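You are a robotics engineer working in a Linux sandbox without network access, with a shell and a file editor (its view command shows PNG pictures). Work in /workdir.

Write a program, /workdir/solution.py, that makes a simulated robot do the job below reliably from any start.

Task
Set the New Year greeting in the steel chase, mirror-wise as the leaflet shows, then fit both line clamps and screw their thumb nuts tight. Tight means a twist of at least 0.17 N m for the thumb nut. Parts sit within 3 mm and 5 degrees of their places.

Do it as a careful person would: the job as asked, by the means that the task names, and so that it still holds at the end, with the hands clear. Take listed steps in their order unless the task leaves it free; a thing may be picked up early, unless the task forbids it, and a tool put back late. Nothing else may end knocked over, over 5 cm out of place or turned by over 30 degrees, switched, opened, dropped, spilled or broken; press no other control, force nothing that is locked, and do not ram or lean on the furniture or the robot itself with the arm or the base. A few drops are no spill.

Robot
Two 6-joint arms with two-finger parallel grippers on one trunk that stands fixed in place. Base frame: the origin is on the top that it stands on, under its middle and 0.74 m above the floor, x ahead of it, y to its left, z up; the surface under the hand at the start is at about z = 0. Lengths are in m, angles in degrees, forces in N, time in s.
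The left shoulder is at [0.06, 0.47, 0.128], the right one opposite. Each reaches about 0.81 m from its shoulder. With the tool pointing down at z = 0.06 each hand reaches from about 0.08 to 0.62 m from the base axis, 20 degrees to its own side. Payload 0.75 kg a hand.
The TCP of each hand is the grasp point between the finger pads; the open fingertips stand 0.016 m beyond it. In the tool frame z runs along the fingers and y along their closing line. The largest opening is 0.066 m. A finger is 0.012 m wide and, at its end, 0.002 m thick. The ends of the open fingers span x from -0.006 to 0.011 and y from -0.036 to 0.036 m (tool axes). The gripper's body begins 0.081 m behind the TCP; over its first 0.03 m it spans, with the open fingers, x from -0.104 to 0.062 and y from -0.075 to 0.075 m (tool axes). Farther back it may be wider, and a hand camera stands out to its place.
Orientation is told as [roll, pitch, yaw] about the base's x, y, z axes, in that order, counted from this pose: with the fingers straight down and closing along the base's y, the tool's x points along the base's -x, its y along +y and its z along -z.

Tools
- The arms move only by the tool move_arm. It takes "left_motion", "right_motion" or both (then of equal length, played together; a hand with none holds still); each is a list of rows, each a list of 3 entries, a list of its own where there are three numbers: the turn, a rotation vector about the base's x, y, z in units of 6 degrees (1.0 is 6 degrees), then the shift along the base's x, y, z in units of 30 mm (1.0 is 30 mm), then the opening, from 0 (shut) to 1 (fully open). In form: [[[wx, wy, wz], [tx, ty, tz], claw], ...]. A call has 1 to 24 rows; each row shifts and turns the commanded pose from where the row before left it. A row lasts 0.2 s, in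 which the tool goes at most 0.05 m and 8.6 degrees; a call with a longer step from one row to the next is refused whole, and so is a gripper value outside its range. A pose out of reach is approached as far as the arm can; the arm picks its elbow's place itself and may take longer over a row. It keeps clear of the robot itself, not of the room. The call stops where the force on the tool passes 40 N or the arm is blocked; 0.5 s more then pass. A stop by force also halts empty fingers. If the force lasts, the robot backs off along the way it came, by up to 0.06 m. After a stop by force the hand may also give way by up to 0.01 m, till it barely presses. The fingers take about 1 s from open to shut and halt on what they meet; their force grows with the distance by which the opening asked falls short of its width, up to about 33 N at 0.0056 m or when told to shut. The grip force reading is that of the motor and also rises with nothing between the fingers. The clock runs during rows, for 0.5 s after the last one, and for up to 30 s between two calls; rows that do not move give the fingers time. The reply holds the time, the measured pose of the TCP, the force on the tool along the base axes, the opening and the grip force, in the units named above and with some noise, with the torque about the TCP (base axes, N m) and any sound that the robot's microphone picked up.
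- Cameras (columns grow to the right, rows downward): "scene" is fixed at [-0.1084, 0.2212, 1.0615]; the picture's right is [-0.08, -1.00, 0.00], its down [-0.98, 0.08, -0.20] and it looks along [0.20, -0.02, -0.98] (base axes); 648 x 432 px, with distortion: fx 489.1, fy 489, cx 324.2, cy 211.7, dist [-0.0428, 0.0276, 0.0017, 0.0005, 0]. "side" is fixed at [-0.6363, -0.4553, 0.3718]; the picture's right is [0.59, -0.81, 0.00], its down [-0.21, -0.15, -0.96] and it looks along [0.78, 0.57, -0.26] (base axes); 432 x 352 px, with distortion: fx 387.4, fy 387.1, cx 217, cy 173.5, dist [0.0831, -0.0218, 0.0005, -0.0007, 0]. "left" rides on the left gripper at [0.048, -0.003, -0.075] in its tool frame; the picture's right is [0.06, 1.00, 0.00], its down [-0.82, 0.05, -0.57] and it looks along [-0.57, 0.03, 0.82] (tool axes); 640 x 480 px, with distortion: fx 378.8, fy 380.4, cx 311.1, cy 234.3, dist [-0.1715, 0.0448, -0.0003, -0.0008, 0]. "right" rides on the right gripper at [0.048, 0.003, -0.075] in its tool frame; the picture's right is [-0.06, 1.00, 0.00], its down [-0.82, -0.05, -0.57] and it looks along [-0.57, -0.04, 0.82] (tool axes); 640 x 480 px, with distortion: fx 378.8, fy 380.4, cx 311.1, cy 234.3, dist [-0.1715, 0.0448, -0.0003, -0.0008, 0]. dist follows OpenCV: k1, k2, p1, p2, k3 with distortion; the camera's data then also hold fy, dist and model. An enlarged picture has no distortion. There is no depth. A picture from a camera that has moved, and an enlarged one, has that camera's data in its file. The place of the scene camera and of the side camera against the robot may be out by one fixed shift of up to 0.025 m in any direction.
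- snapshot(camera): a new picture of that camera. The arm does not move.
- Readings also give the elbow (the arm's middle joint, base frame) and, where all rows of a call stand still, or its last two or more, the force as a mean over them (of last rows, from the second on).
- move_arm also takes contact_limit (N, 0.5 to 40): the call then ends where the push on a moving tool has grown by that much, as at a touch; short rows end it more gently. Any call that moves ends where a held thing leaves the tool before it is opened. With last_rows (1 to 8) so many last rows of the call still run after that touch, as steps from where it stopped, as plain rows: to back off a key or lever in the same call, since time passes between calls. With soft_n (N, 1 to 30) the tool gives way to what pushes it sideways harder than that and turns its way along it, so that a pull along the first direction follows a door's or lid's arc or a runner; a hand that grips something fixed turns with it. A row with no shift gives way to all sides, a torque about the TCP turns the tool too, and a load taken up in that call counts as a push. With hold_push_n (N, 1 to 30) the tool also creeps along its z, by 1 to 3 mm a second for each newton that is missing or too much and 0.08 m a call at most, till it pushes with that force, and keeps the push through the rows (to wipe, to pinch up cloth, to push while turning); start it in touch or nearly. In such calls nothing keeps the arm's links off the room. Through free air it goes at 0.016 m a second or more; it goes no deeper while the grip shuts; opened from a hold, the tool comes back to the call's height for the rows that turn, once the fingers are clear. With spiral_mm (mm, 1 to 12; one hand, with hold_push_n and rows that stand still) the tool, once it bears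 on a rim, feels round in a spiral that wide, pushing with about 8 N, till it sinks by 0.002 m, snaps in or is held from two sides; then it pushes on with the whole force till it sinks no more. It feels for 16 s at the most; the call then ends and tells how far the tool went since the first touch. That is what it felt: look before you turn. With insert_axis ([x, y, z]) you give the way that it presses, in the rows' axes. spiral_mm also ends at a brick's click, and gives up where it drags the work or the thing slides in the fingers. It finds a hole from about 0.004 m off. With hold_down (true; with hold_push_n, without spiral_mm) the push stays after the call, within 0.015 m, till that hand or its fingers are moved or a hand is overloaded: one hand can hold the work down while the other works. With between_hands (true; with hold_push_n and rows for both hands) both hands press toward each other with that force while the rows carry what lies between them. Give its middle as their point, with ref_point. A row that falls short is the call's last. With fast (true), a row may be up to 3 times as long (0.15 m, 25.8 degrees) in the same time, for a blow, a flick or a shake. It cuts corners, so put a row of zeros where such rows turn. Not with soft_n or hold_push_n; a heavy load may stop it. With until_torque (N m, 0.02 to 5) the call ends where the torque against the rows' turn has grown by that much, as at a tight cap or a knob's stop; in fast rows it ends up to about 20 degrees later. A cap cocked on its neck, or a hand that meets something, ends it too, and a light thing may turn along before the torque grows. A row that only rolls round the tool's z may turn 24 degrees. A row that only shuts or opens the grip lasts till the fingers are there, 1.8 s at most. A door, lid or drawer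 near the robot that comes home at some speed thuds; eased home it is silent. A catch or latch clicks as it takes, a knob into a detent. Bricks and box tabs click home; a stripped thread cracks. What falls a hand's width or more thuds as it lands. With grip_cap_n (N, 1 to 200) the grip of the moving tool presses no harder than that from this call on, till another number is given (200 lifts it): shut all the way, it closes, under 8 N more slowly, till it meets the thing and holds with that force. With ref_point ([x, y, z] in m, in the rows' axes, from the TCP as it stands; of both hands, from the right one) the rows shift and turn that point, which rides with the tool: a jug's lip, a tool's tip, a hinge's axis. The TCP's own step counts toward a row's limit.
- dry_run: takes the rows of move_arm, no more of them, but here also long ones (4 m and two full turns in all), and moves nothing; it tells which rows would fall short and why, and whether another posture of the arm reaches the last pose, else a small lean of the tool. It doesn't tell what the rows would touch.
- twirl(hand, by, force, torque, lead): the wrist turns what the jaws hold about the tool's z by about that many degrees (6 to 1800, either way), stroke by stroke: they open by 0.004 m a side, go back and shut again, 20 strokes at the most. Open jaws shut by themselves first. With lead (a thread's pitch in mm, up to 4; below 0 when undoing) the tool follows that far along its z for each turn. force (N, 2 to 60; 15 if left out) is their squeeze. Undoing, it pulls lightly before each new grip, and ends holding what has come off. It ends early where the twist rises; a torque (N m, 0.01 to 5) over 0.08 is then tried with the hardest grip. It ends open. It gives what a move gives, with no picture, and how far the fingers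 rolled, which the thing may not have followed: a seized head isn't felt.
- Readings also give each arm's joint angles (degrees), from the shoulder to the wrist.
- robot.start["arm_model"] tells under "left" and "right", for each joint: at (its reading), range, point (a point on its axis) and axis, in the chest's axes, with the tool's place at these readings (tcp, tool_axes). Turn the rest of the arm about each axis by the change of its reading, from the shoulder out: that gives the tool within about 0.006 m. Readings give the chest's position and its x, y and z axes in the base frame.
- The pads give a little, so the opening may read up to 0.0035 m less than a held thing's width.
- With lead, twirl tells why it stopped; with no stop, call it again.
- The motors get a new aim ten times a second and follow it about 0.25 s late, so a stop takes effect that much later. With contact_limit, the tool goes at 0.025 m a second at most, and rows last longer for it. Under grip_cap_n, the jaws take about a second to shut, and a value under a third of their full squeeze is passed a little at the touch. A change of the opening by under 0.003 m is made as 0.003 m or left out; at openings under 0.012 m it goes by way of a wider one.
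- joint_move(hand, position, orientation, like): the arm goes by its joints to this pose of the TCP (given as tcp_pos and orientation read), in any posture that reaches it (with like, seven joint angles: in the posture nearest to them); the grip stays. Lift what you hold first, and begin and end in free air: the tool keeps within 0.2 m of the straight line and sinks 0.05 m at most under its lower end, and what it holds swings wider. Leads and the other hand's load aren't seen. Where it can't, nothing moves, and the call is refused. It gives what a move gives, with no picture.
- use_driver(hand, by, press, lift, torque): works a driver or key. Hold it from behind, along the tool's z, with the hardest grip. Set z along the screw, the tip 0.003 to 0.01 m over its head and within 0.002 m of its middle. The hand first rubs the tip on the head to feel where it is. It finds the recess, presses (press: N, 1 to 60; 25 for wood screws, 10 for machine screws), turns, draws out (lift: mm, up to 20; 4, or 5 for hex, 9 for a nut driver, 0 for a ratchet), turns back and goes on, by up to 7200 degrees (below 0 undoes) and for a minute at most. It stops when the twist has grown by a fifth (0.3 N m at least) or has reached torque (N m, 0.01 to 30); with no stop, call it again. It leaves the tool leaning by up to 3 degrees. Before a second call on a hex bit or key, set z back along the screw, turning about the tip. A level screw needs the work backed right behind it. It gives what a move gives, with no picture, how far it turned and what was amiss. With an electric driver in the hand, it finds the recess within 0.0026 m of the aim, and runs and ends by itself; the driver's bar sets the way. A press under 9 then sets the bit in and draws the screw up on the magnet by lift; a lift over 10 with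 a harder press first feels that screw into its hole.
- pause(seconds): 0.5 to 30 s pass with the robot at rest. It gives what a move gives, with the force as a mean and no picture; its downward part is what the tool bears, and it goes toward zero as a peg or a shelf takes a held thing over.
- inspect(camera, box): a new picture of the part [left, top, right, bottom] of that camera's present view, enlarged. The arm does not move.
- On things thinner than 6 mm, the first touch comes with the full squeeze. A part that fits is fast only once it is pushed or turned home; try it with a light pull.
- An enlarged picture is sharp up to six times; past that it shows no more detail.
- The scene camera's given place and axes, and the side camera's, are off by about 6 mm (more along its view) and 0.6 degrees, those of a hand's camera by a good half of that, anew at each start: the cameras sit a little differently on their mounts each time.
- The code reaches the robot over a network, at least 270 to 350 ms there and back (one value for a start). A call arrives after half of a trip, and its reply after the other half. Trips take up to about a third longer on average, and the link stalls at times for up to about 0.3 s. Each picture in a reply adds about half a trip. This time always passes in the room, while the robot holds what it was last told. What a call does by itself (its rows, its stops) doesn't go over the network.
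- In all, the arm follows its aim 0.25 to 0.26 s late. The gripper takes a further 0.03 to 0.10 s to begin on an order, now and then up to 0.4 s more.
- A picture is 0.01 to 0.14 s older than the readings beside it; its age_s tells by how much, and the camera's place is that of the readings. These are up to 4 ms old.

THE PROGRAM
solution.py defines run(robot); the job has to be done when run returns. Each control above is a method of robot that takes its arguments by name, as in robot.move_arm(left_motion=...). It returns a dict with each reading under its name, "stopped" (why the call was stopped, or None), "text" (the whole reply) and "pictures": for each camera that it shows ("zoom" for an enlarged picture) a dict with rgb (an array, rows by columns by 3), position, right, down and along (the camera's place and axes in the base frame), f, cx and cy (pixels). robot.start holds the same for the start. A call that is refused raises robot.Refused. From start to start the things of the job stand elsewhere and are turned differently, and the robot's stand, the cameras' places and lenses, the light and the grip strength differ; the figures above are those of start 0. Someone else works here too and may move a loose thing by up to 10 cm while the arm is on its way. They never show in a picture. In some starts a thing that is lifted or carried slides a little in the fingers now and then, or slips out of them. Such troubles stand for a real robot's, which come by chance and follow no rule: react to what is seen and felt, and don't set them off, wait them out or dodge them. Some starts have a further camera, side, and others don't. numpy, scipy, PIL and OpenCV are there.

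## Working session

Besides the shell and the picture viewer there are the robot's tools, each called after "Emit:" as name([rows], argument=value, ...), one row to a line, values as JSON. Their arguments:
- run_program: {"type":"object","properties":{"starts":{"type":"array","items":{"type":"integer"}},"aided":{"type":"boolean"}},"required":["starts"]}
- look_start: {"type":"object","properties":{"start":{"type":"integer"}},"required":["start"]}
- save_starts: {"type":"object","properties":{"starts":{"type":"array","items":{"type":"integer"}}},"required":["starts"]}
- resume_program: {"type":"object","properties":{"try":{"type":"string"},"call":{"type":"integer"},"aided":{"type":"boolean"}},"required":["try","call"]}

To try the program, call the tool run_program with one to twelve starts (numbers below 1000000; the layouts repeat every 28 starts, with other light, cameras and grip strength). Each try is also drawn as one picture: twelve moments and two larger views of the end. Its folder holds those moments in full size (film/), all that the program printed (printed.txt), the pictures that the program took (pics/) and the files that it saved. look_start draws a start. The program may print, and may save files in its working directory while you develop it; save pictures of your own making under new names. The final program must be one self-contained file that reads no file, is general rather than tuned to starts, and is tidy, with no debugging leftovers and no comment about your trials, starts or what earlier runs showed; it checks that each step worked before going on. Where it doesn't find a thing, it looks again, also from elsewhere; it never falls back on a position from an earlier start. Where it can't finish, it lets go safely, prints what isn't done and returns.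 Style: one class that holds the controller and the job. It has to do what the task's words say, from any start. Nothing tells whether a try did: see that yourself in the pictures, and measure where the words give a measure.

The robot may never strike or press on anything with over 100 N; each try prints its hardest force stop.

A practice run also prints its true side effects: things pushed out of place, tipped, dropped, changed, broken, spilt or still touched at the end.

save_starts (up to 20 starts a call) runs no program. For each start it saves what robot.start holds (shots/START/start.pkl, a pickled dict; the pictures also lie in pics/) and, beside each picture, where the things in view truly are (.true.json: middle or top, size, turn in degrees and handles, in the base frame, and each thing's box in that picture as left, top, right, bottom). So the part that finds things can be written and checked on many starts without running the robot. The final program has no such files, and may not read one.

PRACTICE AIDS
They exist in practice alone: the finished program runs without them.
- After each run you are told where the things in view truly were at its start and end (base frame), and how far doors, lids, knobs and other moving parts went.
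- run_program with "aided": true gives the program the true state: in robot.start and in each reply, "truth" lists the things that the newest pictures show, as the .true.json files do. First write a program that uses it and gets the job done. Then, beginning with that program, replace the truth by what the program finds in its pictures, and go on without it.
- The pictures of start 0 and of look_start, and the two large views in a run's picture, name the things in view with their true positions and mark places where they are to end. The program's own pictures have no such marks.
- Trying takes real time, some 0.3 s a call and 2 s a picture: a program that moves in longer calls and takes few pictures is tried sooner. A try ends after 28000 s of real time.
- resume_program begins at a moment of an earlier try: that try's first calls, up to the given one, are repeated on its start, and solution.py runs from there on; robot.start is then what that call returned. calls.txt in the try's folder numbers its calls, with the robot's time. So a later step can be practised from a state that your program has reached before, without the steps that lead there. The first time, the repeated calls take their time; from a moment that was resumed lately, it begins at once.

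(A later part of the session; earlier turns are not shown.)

View /workdir/tmp/sheet0.png

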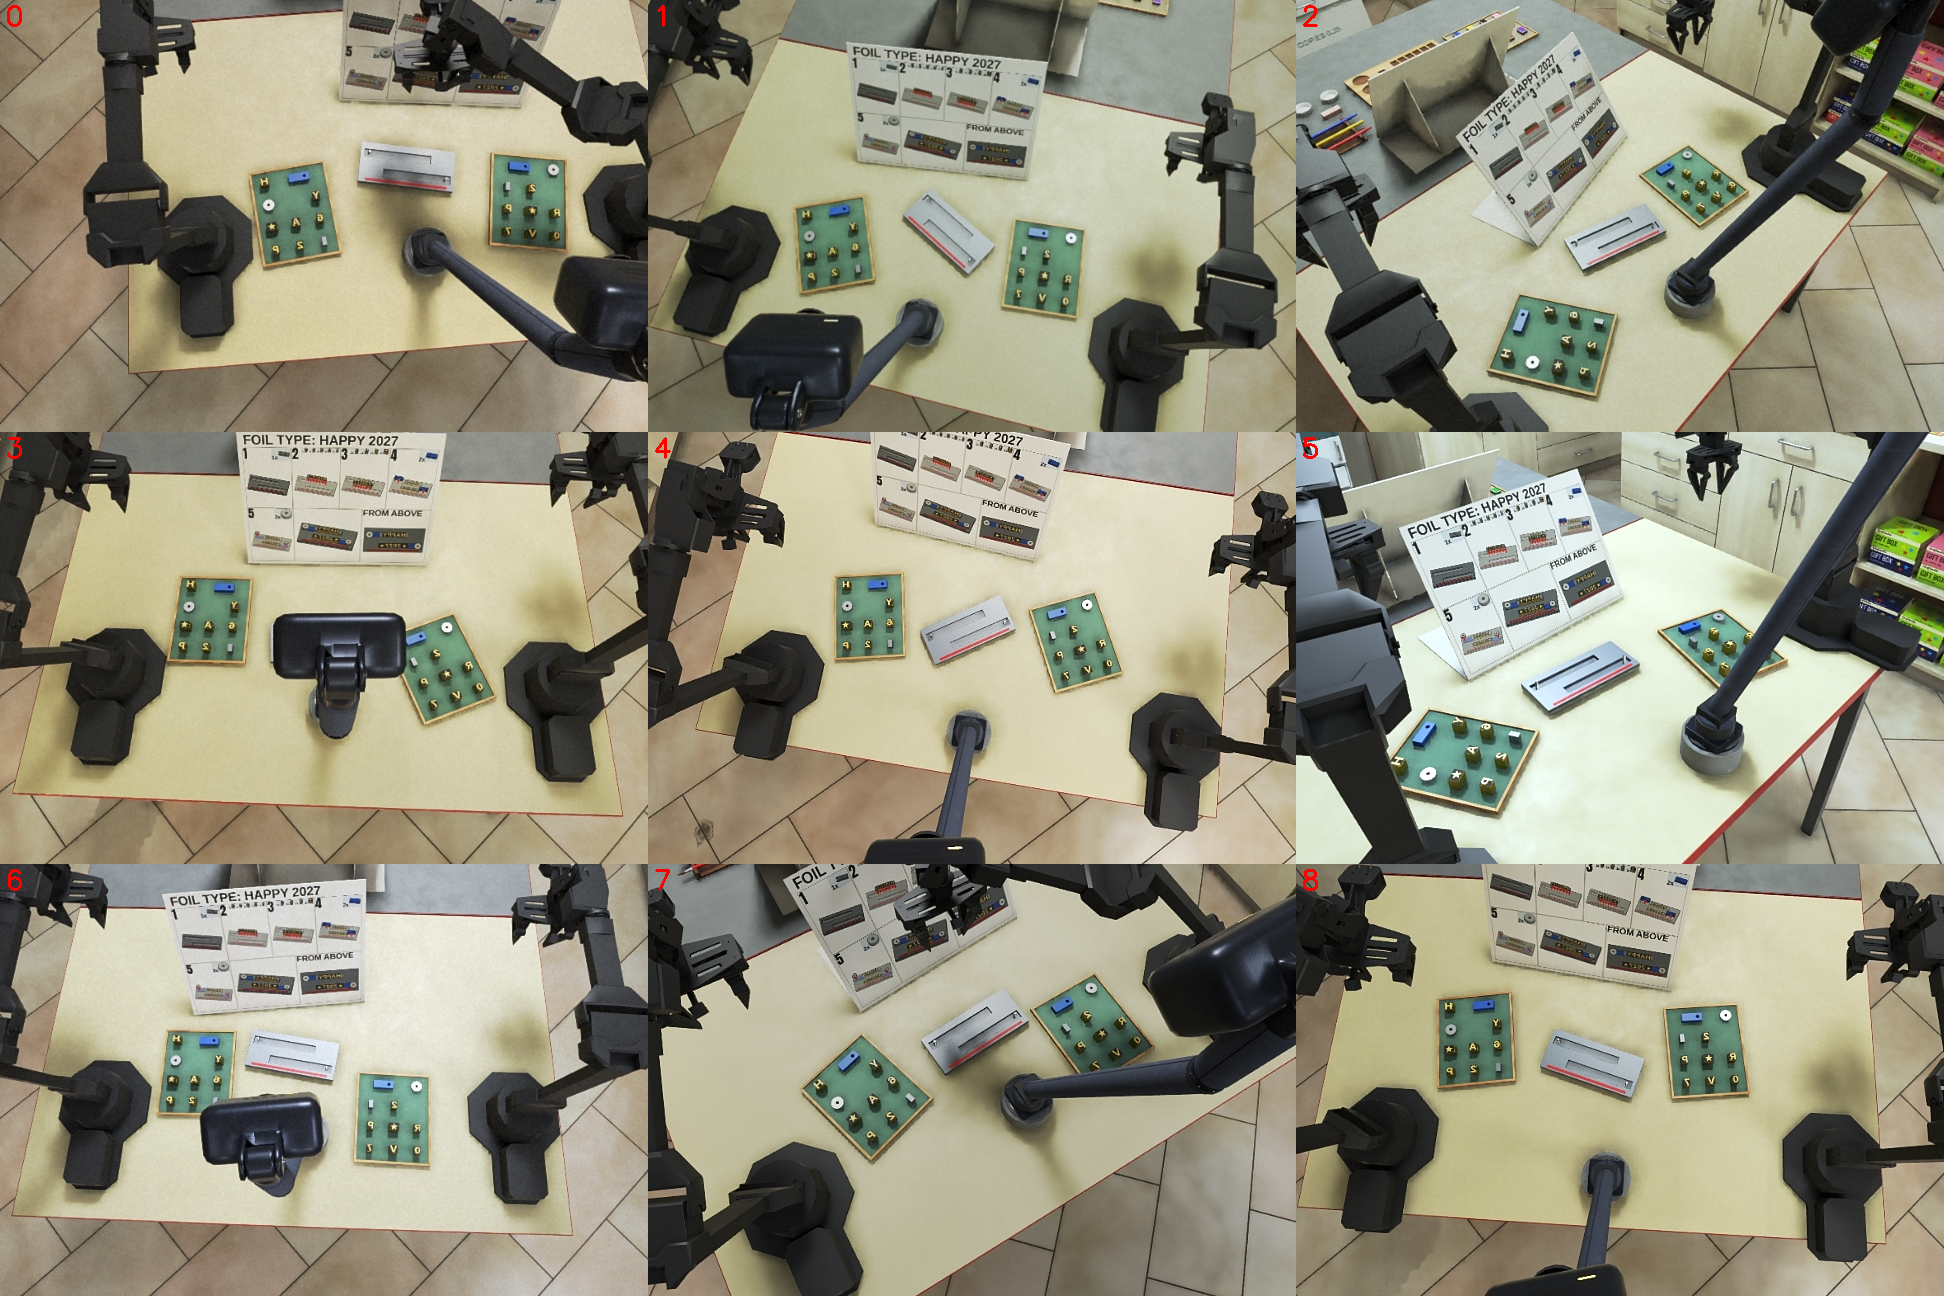

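View /workdir/tmp/sheet1.png

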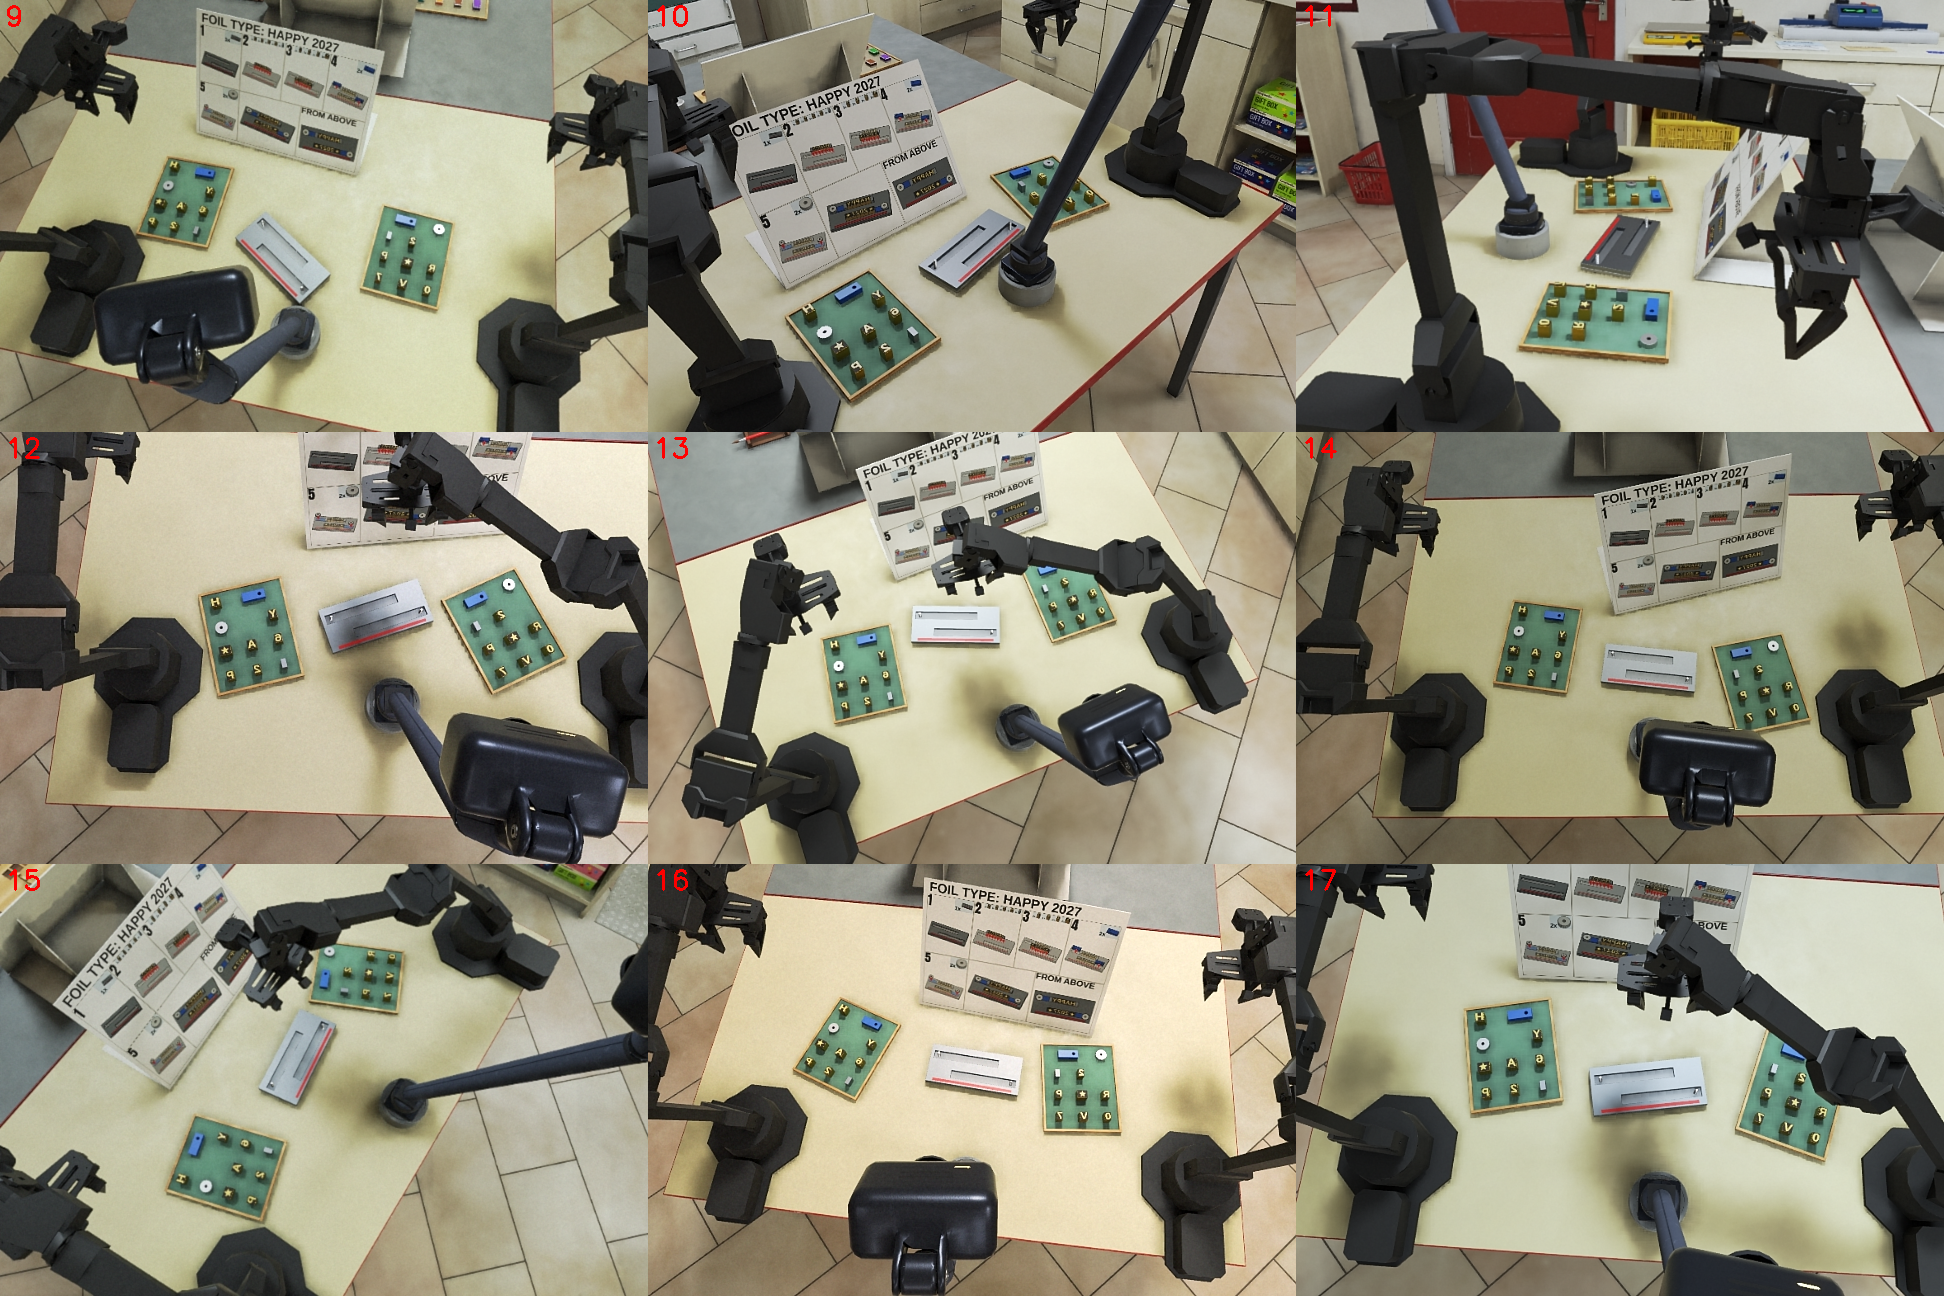

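View /workdir/tmp/sheet2.png

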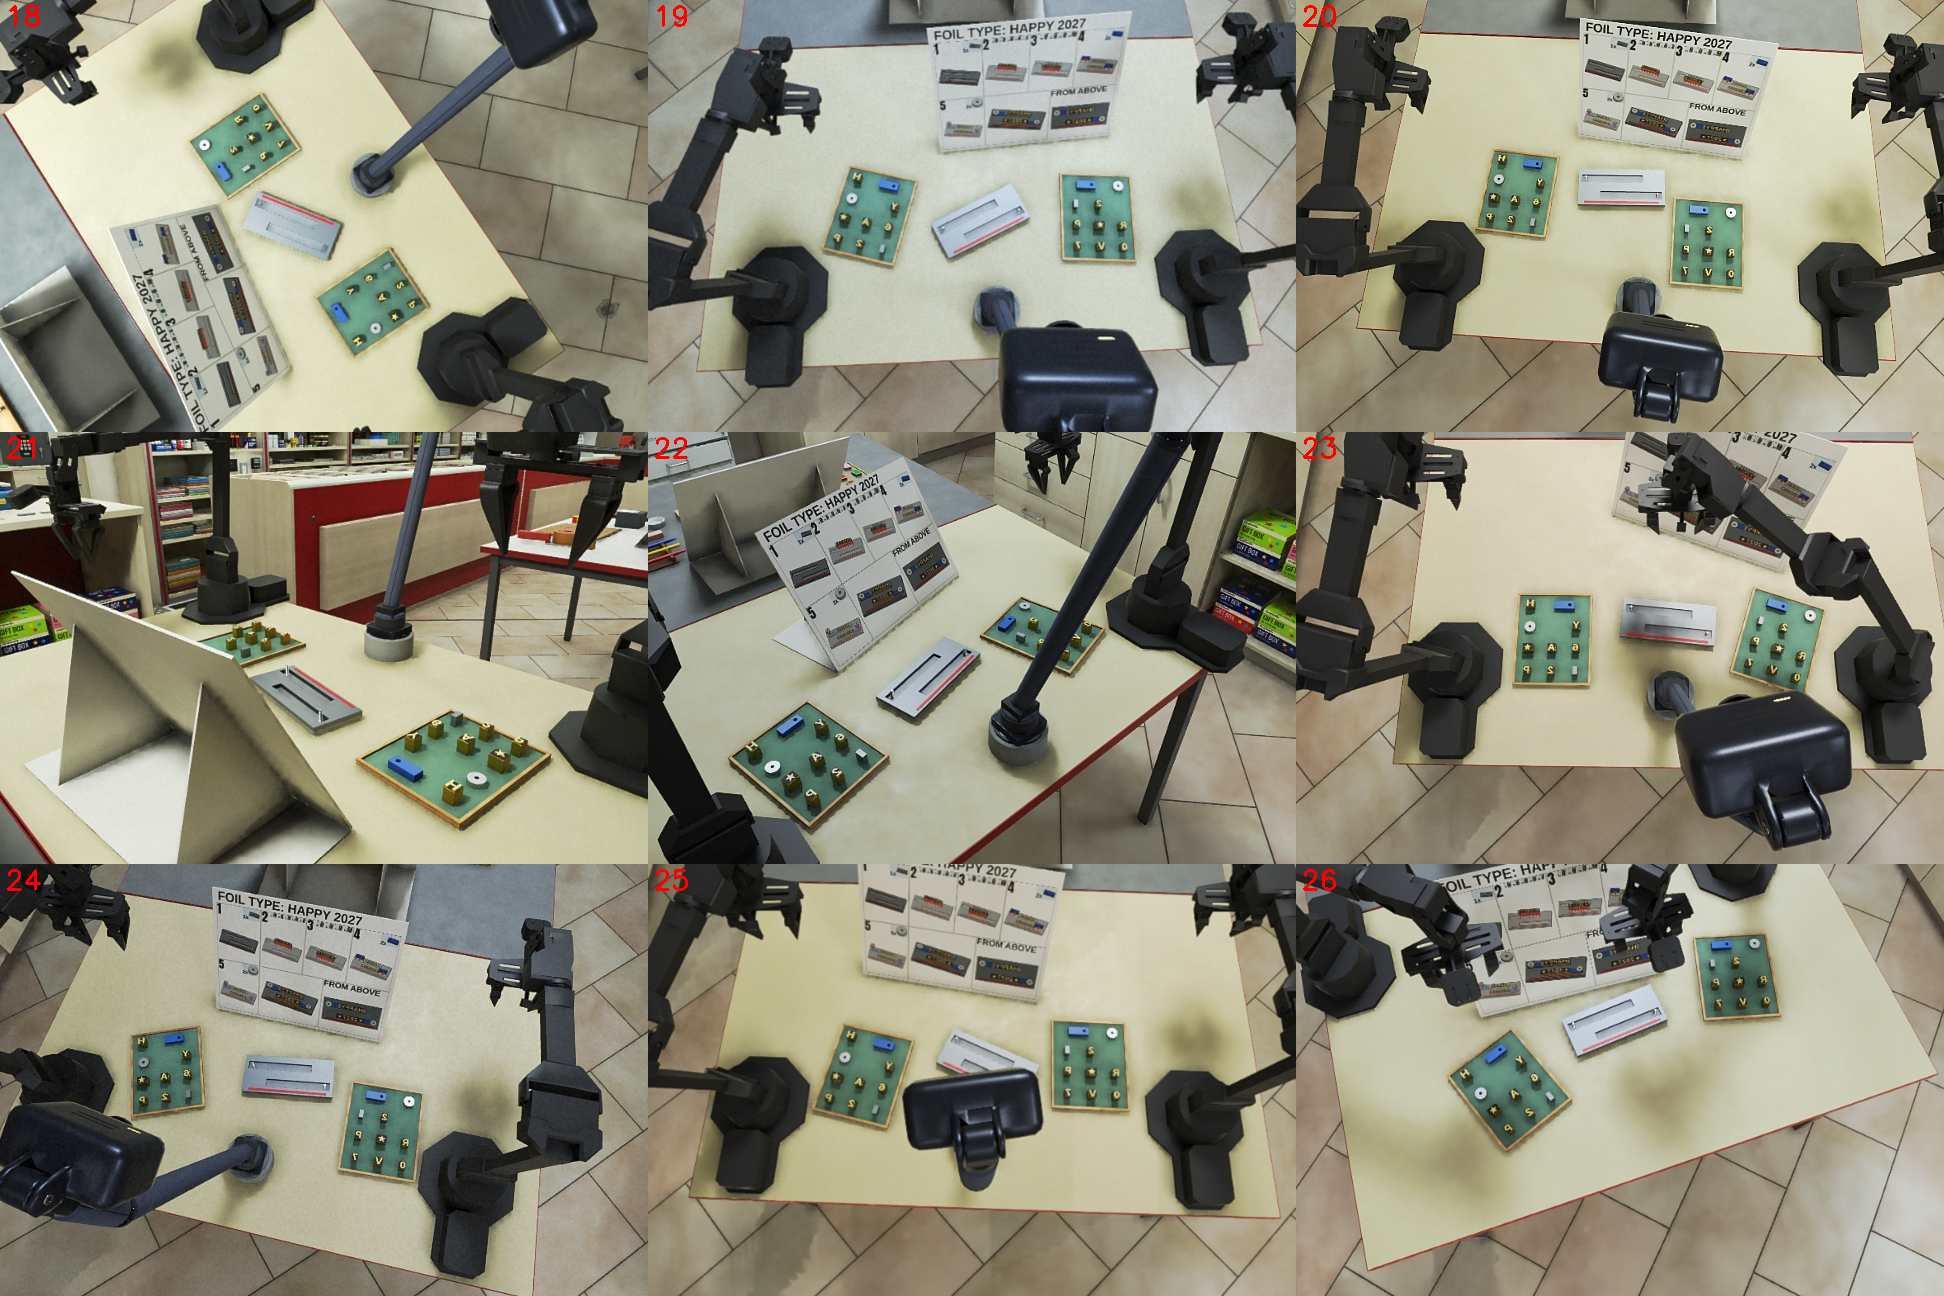

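```bash
cd /workdir; cat > dev/lay.py <<'E'
import json,numpy as np
for i in range(28):
    t=json.load(open(f'shots/{i}/pics/000_scene.true.json'))['things']
    ch=[x for x in t if 'chase' in x['name']]
    cl=[x for x in t if 'clamp' in x['name']]
    print(i,len(t),[(c['centre'][:2],c['yaw']) for c in ch],[(c['centre'][:2],c['yaw']) for c in cl], set(x['name'] for x in t)-{'steel type chase','blank spacer','letter h type','letter a type','letter p type','letter y type','line clamp','star type','figure two type','figure nought type','figure seven type'})
E
python3 dev/lay.py
```

```text
0 16 [([0.193, 0.018], -102.0)] [([0.188, 0.258], -84.0), ([0.174, -0.23], -100.0)] set()
1 16 [([0.221, -0.006], -119.0)] [([0.207, 0.256], -66.0), ([0.263, -0.21], -86.0)] set()
2 16 [([0.212, -0.006], -107.0)] [([0.202, 0.273], -60.0), ([0.263, -0.24], -97.0)] set()
3 16 [([0.147, 0.036], -85.0)] [([0.269, 0.256], -90.0), ([0.157, -0.176], -67.0)] set()
4 16 [([0.237, 0.043], -56.0)] [([0.313, 0.278], -78.0), ([0.31, -0.161], -65.0)] set()
5 16 [([0.283, 0.031], -95.0)] [([0.348, 0.322], -59.0), ([0.239, -0.232], -104.0)] set()
6 16 [([0.189, 0.041], -99.0)] [([0.217, 0.242], -89.0), ([0.121, -0.172], -92.0)] set()
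7 16 [([0.185, 0.007], -86.0)] [([0.256, 0.263], -73.0), ([0.142, -0.181], -88.0)] set()
8 16 [([0.243, 0.047], -106.0)] [([0.362, 0.301], -81.0), ([0.361, -0.166], -83.0)] set()
9 16 [([0.159, 0.067], -124.0)] [([0.326, 0.296], -90.0), ([0.295, -0.188], -95.0)] set()
10 16 [([0.129, 0.009], -80.0)] [([0.185, 0.251], -90.0), ([0.242, -0.227], -103.0)] set()
11 16 [([0.189, 0.022], -102.0)] [([0.238, 0.25], -80.0), ([0.256, -0.191], -90.0)] set()
12 16 [([0.179, 0.03], -70.0)] [([0.212, 0.274], -75.0), ([0.218, -0.168], -63.0)] set()
13 16 [([0.284, 0.039], -112.0)] [([0.327, 0.249], -98.0), ([0.337, -0.224], -92.0)] set()
14 16 [([0.17, 0.002], -97.0)] [([0.3, 0.222], -98.0), ([0.204, -0.209], -79.0)] set()
15 16 [([0.251, 0.031], -81.0)] [([0.317, 0.313], -73.0), ([0.307, -0.163], -65.0)] set()
16 16 [([0.255, 0.012], -93.0)] [([0.343, 0.267], -109.0), ([0.316, -0.197], -84.0)] set()
17 16 [([0.209, 0.027], -80.0)] [([0.335, 0.279], -78.0), ([0.295, -0.246], -107.0)] set()
18 16 [([0.219, -0.007], -56.0)] [([0.239, 0.22], -90.0), ([0.283, -0.204], -89.0)] set()
19 16 [([0.204, 0.023], -65.0)] [([0.297, 0.233], -106.0), ([0.281, -0.229], -94.0)] set()
20 16 [([0.27, 0.054], -88.0)] [([0.318, 0.276], -94.0), ([0.222, -0.134], -91.0)] set()
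21 16 [([0.266, 0.018], -103.0)] [([0.324, 0.265], -97.0), ([0.268, -0.22], -95.0)] set()
22 16 [([0.222, 0.021], -74.0)] [([0.273, 0.287], -78.0), ([0.244, -0.199], -74.0)] set()
23 16 [([0.167, 0.0], -95.0)] [([0.202, 0.233], -90.0), ([0.207, -0.245], -108.0)] set()
24 16 [([0.208, -0.033], -82.0)] [([0.24, 0.262], -68.0), ([0.203, -0.241], -87.0)] set()
25 16 [([0.16, -0.021], -114.0)] [([0.197, 0.211], -102.0), ([0.246, -0.224], -91.0)] set()
26 16 [([0.367, 0.065], 95.0)] [([0.361, -0.196], 112.0), ([0.271, 0.352], 75.0)] set()
27 16 [([0.215, -0.01], -122.0)] [([0.265, 0.189], -108.0), ([0.254, -0.216], -82.0)] set()
```

```bash
cd /workdir; cat > dev/four.py <<'E'
import pickle,cv2,numpy as np,sys
rows=[]
for i in sys.argv[1:]:
    s=pickle.load(open(f'shots/{i}/start.pkl','rb'))
    ims=[cv2.resize(s['pictures'][c]['rgb'],(640,480)) for c in ['scene','side','left','right'] if c in s['pictures']]
    rows.append(np.vstack([np.hstack(ims[:2]),np.hstack(ims[2:])]))
    print(s['text'])
cv2.imwrite('tmp/four.png',np.vstack(rows)[...,::-1])
E
python3 dev/four.py 26
```

```text
time_s: 0.0
left_tcp_pos: [0.3298, 0.13, 0.2131]
left_orientation: [0.6, 0.4, 0.0]
left_ft_force: [0.4, 0.3, 0.2]
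left_ft_torque: [0.01, -0.01, 0.01]
left_opening: 0.066
left_grip_force: 0.0
left_joint angles: [51.6, 15.4, 0.0, 72.5, 0.0, 92.9, 51.6]
left_elbow: [0.145, 0.3631, 0.402]
right_tcp_pos: [0.3073, -0.1759, 0.2407]
right_orientation: [-0.6, 0.4, 0.0]
right_ft_force: [-0.3, -0.3, 0.1]
right_ft_torque: [-0.01, 0.06, -0.02]
right_opening: 0.066
right_grip_force: 0.1
right_joint angles: [49.9, 5.4, 0.0, 80.9, 0.0, 94.5, 49.9]
right_elbow: [0.116, -0.403, 0.4209]
chest position: [0.0001, 0.0001, 0.1282]
chest axes: [[1.0, 0.0, 0.0], [0.0, 1.0, 0.0], [0.0, 0.0, 1.0]]
```

View /workdir/tmp/four.png

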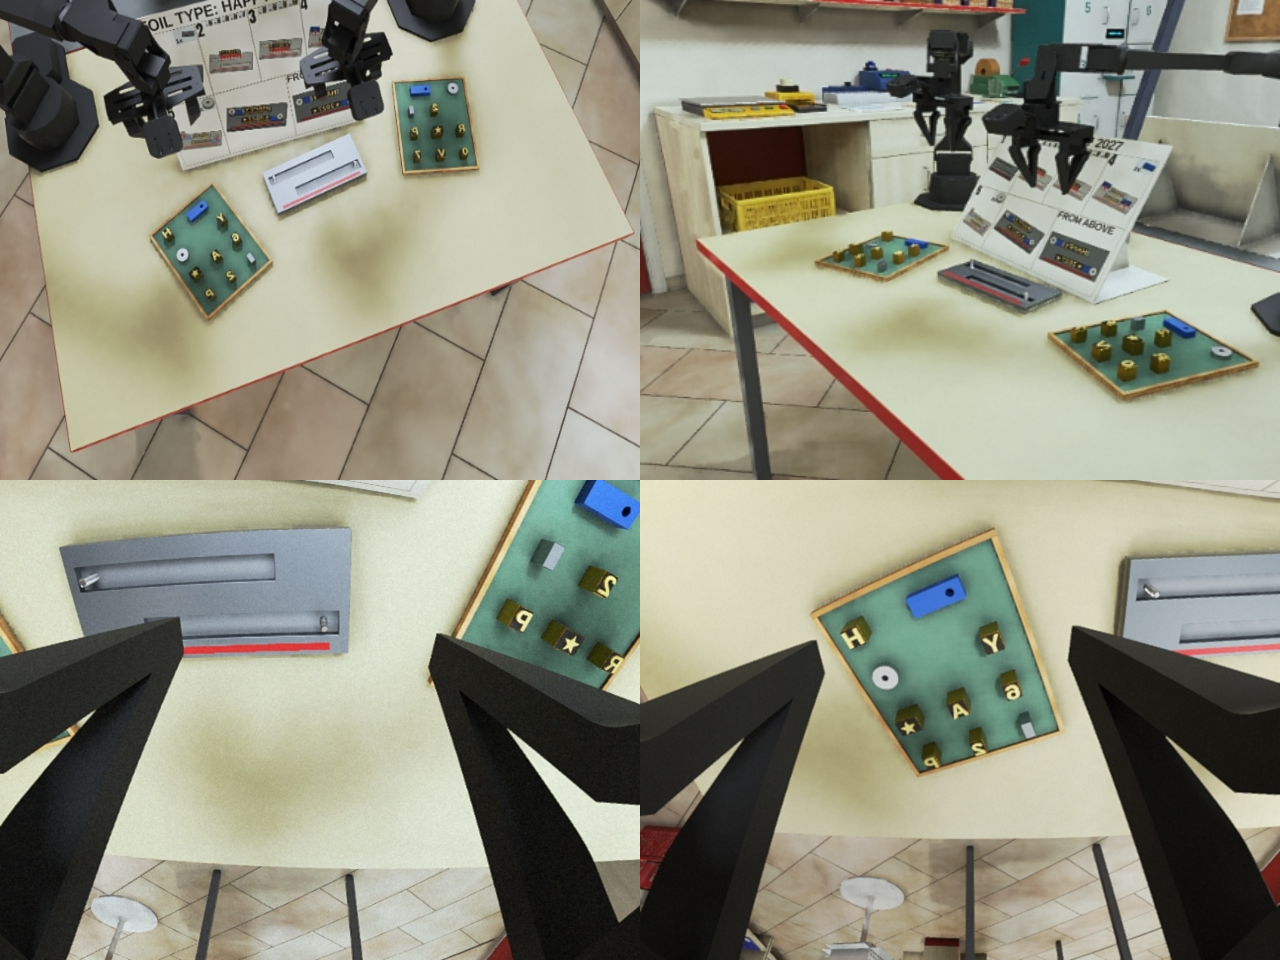

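```bash
cd /workdir; cat > solution.py <<'E'
import numpy as np
def run(robot):
    print(robot.start['text'])
    r=robot.inspect(camera='scene',box=[200,20,410,170]); print(r['text'])
    print({k:(v if k!='rgb' else v.shape) for k,v in r['pictures']['zoom'].items()})
    for b in ([205,35,310,105],[300,45,405,115],[205,100,310,170],[300,110,405,180],[250,180,355,275],[135,185,245,300],[340,210,450,325]):
        r=robot.inspect(camera='scene',box=b)
    r=robot.snapshot(camera='left'); print(r['text'], r.keys())
    r=robot.move_arm(left_motion=[[[0,0,0],[0,0,-0.1],1]]); print(r['text'], r.keys(), r['pictures'].keys())
E
```

```text
(no output)
```

Emit:
run_program(starts=[1], aided=true)

```text
start 1: the program ran to its end; ended at 6 s after 10 calls; force stops 0; side effects: none; picture: runs/003_start1/film.png
truly, at the start (base frame, m): steel type chase middle [0.221, -0.006, 0.015], turned -119.0 degrees; blank spacer middle [0.211, -0.186, 0.017], turned -86.0 degrees; letter h type middle [0.177, 0.324, 0.019], turned -66.0 degrees; letter a type middle [0.107, 0.235, 0.019], turned -66.0 degrees; letter p type middle [0.161, -0.19, 0.019], turned -86.0 degrees; letter p type middle [0.04, 0.262, 0.019], turned -66.0 degrees; letter y type middle [0.174, 0.208, 0.019], turned -66.0 degrees; blank spacer middle [0.083, 0.167, 0.017], turned -66.0 degrees; line clamp middle [0.207, 0.256, 0.013], turned -66.0 degrees; star type middle [0.165, -0.242, 0.019], turned -86.0 degrees; figure two type middle [0.215, -0.238, 0.019], turned -86.0 degrees; figure nought type middle [0.119, -0.297, 0.019], turned -86.0 degrees; figure two type middle [0.061, 0.215, 0.019], turned -66.0 degrees; figure seven type middle [0.111, -0.193, 0.019], turned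 -86.0 degrees; star type middle [0.085, 0.283, 0.019], turned -66.0 degrees; line clamp middle [0.263, -0.21, 0.013], turned -86.0 degrees
truly, at the end (base frame, m): steel type chase middle [0.221, -0.006, 0.015], turned -119.0 degrees; blank spacer middle [0.211, -0.186, 0.017], turned -86.0 degrees; letter h type middle [0.177, 0.324, 0.019], turned -66.0 degrees; letter a type middle [0.107, 0.235, 0.019], turned -66.0 degrees; letter p type middle [0.161, -0.19, 0.019], turned -86.0 degrees; letter p type middle [0.04, 0.262, 0.019], turned -66.0 degrees; letter y type middle [0.174, 0.208, 0.019], turned -66.0 degrees; blank spacer middle [0.083, 0.167, 0.017], turned -66.0 degrees; line clamp middle [0.207, 0.256, 0.013], turned -66.0 degrees; star type middle [0.165, -0.242, 0.019], turned -86.0 degrees; figure two type middle [0.215, -0.238, 0.019], turned -86.0 degrees; figure nought type middle [0.119, -0.297, 0.019], turned -86.0 degrees; figure two type middle [0.061, 0.215, 0.019], turned -66.0 degrees; figure seven type middle [0.111, -0.193, 0.019], turned -86.0 degrees; star type middle [0.085, 0.283, 0.019], turned -66.0 degrees; line clamp middle [0.263, -0.21, 0.013], turned -86.0 degrees
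time_s: 0.0
left_tcp_pos: [0.3549, 0.4709, 0.2787]
left_orientation: [0.0, 0.5, 0.0]
left_ft_force: [0.0, -0.4, -0.1]
left_ft_torque: [-0.03, 0.03, 0.02]
left_opening: 0.066
left_grip_force: 0.0
left_joint angles: [-0.2, -11.2, 0.0, 92.7, 0.0, 99.1, -0.2]
left_elbow: [0.06, 0.47, 0.4341]
right_tcp_pos: [0.395, -0.4696, 0.2038]
right_orientation: [-0.1, 0.7, 0.2]
right_ft_force: [-0.8, -0.5, -0.6]
right_ft_torque: [0.01, 0.0, -0.01]
right_opening: 0.066
right_grip_force: 0.1
right_joint angles: [0.1, -3.9, 0.0, 99.2, -0.1, 85.4, -0.2]
right_elbow: [0.099, -0.4701, 0.431]
chest position: [-0.0, 0.0, 0.1279]
chest axes: [[1.0, 0.0, 0.0], [0.0, 1.0, 0.0], [0.0, 0.0, 1.0]]
2.87 times; it has an f, cx and cy of its own
{'position': array([-0.1196, -0.145 ,  1.1202]), 'right': array([ 0.2313, -0.9729,  0.    ]), 'down': array([-0.9171, -0.218 , -0.3339]), 'along': array([ 0.3248,  0.0772, -0.9426]), 'f': 1437.1, 'cx': 380.0, 'cy': 555.9, 'age_s': 0.102, 'rgb': (436, 648, 3)}
taken dict_keys(['stopped', 'text', 'taken', 'truth', 'pictures'])
time_s: 5.5
left_tcp_pos: [0.356, 0.4717, 0.2775]
left_orientation: [0.2, 0.3, 0.0]
left_ft_force: [3.7, 0.5, 4.8]
left_ft_torque: [-0.08, 0.22, 0.01]
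left_opening: 0.066
left_grip_force: 0.0
left_joint angles: [-0.2, -11.2, 0.0, 92.8, -0.2, 98.7, -0.2]
left_elbow: [0.06, 0.47, 0.4341]
right_tcp_pos: [0.3951, -0.469, 0.2039]
right_orientation: [0.1, 0.7, 0.2]
right_ft_force: [0.2, 0.5, 0.2]
right_ft_torque: [-0.04, 0.06, -0.04]
right_opening: 0.066
right_grip_force: 0.0
right_joint angles: [0.1, -3.9, 0.0, 99.2, 0.1, 85.4, -0.2]
right_elbow: [0.099, -0.4701, 0.431]
left joints allow a turn about the tool's z of: [170.0, -170.0]
chest position: [-0.0, 0.0, 0.1279]
chest axes: [[1.0, 0.0, 0.0], [0.0, 1.0, 0.0], [0.0, 0.0, 1.0]] dict_keys(['stopped', 'text', 'time_s', 'left_tcp_pos', 'left_orientation', 'left_ft_force', 'left_ft_torque', 'left_opening', 'left_grip_force', 'left_joint angles', 'left_elbow', 'right_tcp_pos', 'right_orientation', 'right_ft_force', 'right_ft_torque', 'right_opening', 'right_grip_force', 'right_joint angles', 'right_elbow', "left joints allow a turn about the tool's z of", 'chest position', 'chest axes', 'truth', 'pictures']) dict_keys([])
```

```bash
cd /workdir; ls runs/003_start1 runs/003_start1/*; cat runs/003_start1/calls.txt; cat > dev/mont.py <<'E'
import cv2,numpy as np,sys
def mont(files,cols=2,w=640,out='tmp/m.png'):
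    ims=[]
    for f in files:
        im=cv2.imread(f) if isinstance(f,str) else f
        h=int(w*0.75)
        s=min(w/im.shape[1],h/im.shape[0])
        im=cv2.resize(im,None,fx=s,fy=s,interpolation=cv2.INTER_AREA if s<1 else cv2.INTER_CUBIC)
        c=np.zeros((h,w,3),np.uint8);c[:im.shape[0],:im.shape[1]]=im[:h,:w]
        if isinstance(f,str): cv2.putText(c,f.split('/')[-1][:-4],(3,h-6),0,0.5,(0,0,255),1)
        ims.append(c)
    while len(ims)%cols: ims.append(np.zeros_like(ims[0]))
    cv2.imwrite(out,np.vstack([np.hstack(ims[i:i+cols]) for i in range(0,len(ims),cols)]))
if __name__=='__main__':
    mont(sys.argv[3:],int(sys.argv[1]),int(sys.argv[2]))
E
python3 dev/mont.py 3 640 runs/003_start1/pics/*zoom*.png
```

```text
runs/003_start1/calls.txt
runs/003_start1/film.png
runs/003_start1/printed.txt
runs/003_start1/solution.py

runs/003_start1:
calls.txt
film
film.png
pics
printed.txt
solution.py

runs/003_start1/film:
00_0s.png
01_0s.png
02_0s.png
03_5s.png
04_5s.png
05_5s.png
06_5s.png
07_5s.png
08_5s.png
09_6s.png
10_6s.png
11_6s.png

runs/003_start1/pics:
000_left.json
000_left.png
000_right.json
000_right.png
000_scene.json
000_scene.png
000_side.json
000_side.png
001_zoom.json
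001_zoom.png
002_zoom.json
002_zoom.png
003_zoom.json
003_zoom.png
004_zoom.json
004_zoom.png
005_zoom.json
005_zoom.png
006_zoom.json
006_zoom.png
007_zoom.json
007_zoom.png
008_zoom.json
008_zoom.png
009_left.json
009_left.png
1 0.2 s inspect
2 0.7 s inspect
3 1.2 s inspect
4 1.7 s inspect
5 2.2 s inspect
6 2.7 s inspect
7 3.3 s inspect
8 3.8 s inspect
9 4.3 s snapshot
10 5.5 s move_arm
```

View /workdir/tmp/m.png

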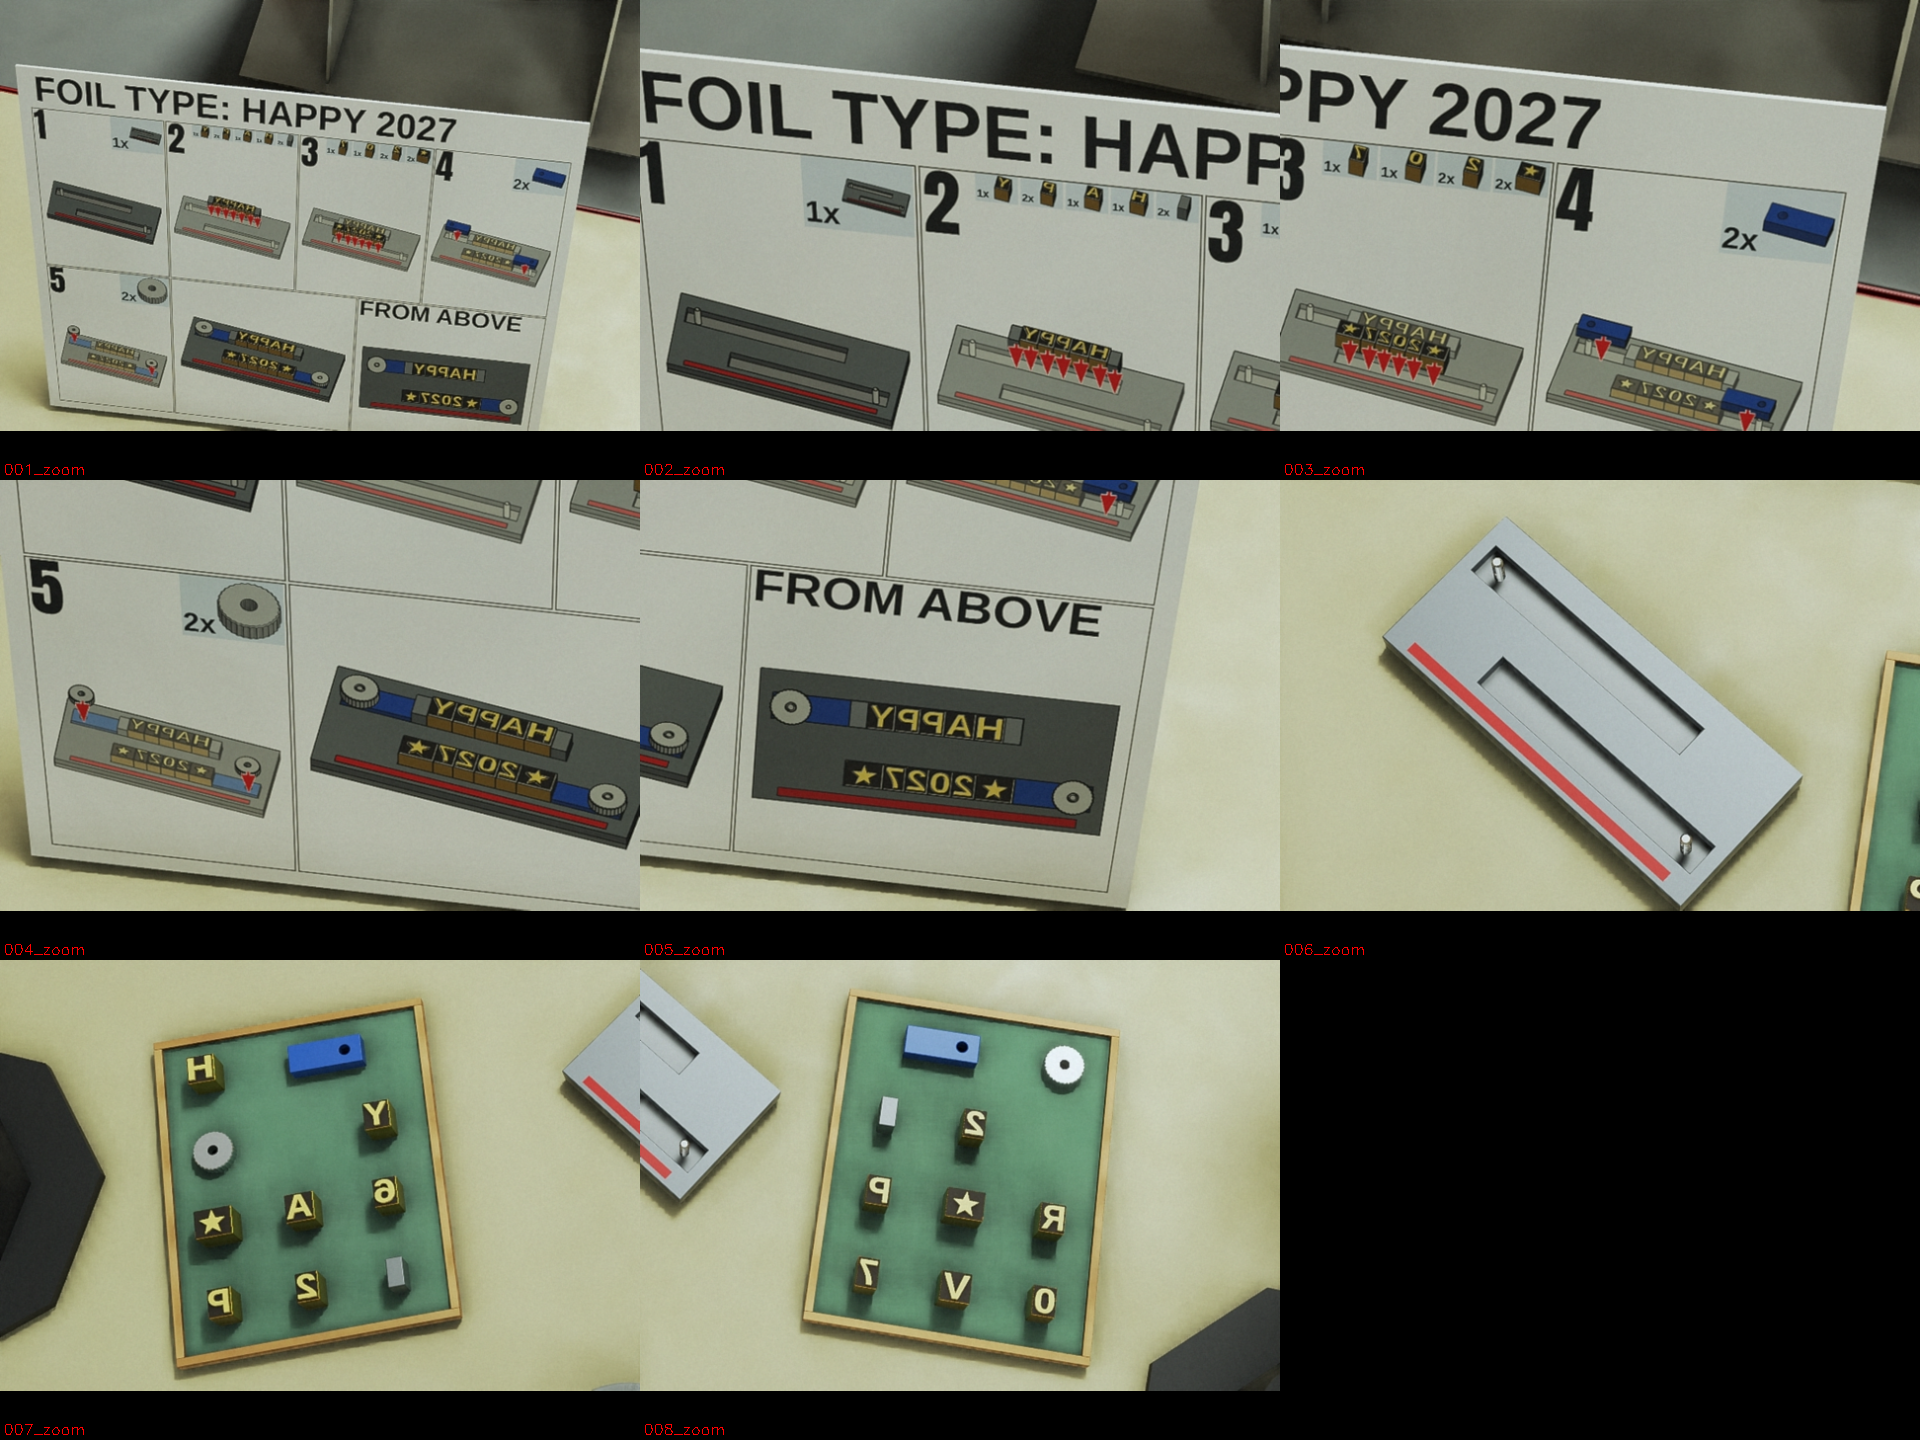

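```bash
cd /workdir; cat > dev/base0.py <<'E'
import numpy as np, pickle, json
from scipy.spatial.transform import Rotation as Rot
R0=np.diag([-1.,1,-1])
def Rz(d): return Rot.from_euler('z',d,degrees=True).as_matrix()
def ori(o): return Rot.from_euler('xyz',o,degrees=True).as_matrix()@R0
class Arm:
    def __init__(s,robot,side):
        s.robot=robot;s.side=side;s.r=robot.start;s.sync();s.claw=1.0;s.log=[]
    def sync(s): s.p,s.R=s.meas()
    def meas(s): return np.array(s.r[s.side+'_tcp_pos']),ori(s.r[s.side+'_orientation'])
    def rows(s,p,R,claw=None,step=0.03,rstep=6,n=None):
        if claw is not None: s.claw=claw
        d=np.array(p)-s.p; w=Rot.from_matrix(R@s.R.T).as_rotvec(degrees=True)
        n=n or max(1,int(np.ceil(max(np.linalg.norm(d)/step,np.linalg.norm(w)/rstep))))
        s.p=np.array(p,float);s.R=R
        return [[(w/n/6).tolist(),(d/n/0.03).tolist(),s.claw]]*n
    def send(s,rows,tag='',**kw):
        for i in range(0,len(rows),24):
            s.r=s.robot.move_arm(**{s.side+'_motion':rows[i:i+24]},**kw)
        s.show(tag)
    def show(s,tag=''):
        p,R=s.meas();r=s.r;k=s.side
        print(tag,'t',r['time_s'],'cmd',np.round(s.p*1e3,1),'err',np.round((p-s.p)*1e3,1),np.round(Rot.from_matrix(R@s.R.T).as_rotvec(degrees=True),1),'q',r[k+'_joint angles'],'F',r[k+'_ft_force'],'op',r[k+'_opening'],r[k+'_grip_force'],r['stopped'])
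        s.log.append(dict(tag=tag,cp=s.p.copy(),cR=s.R.copy(),r={a:b for a,b in r.items() if a not in('pictures','truth')}))
    def go(s,p,R=None,claw=None,tag='',still=0,step=0.03,n=None,**kw):
        rows=s.rows(p,s.R if R is None else R,claw,step=step,n=n)
        rows+=[[[0,0,0],[0,0,0],s.claw]]*still
        s.send(rows,tag,**kw)
    def snap(s):
        r=s.robot.snapshot(camera=s.side); s.log.append(dict(tag='snap',pic=r['pictures'][s.side],r=s.log[-1]['r']))
def truth(robot):
    t=robot.start['truth']
    if isinstance(t,dict): t=t.get('things',t)
    return t
E
cat dev/base0.py > solution.py; cat >> solution.py <<'E'
def run(robot):
    T=truth(robot); print(str(T)[:300])
    ch=[t for t in T if 'chase' in t['name']][0]
    c=np.array(ch['centre']);Rc=Rz(ch['yaw'])
    out={}
    for side,flip in(('left',0),('right',180)):
        a=Arm(robot,side);p0,Rr=a.p.copy(),a.R.copy()
        R=Rz(ch['yaw']+flip)@R0
        def at(x,y,z): return c*[1,1,0]+Rc@[x,y,z]
        sg=1 if flip==0 else -1
        a.go(at(0,0,0.2),R,tag='hi');a.snap()
        a.go(at(0.03*sg,0,0.14),R,tag='mid');a.snap()
        a.go(at(-0.03*sg,0,0.09),R,tag='lo');a.snap()
        a.go(at(0,0.02*sg,0.06),R,tag='lo');a.snap()
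        a.go(a.p,claw=0.35,still=4,tag='claw');a.snap()
        a.go(a.p,claw=0.0,still=4,tag='claw');a.snap()
        for ax in range(3):
            for d in [1]*6+[-1]*10+[1]*4:
                a.go(a.p+np.eye(3)[ax]*d*0.001,tag=f's{ax}')
        a.snap()
        a.r=robot.pause(seconds=3);a.show('pause')
        a.go(at(0,0,0.2),R,claw=1,tag='up')
        cl=[t for t in T if 'clamp' in t['name'] and t['centre'][1]*sg>0][0]
        Rt=Rz(cl['yaw'])
        tc=np.array(cl['centre'])*[1,1,0]+Rt@[-0.02*sg,-0.075,0]
        a.go(tc+[0,0,0.18],Rz(cl['yaw']+flip)@R0,tag='tray');a.snap()
        a.go(tc+[0,0,0.10],tag='tray');a.snap()
        a.go(p0,Rr,tag='home')
        out[side]=a.log
    pickle.dump(out,open('log.pkl','wb'))
E
```

```text
(no output)
```

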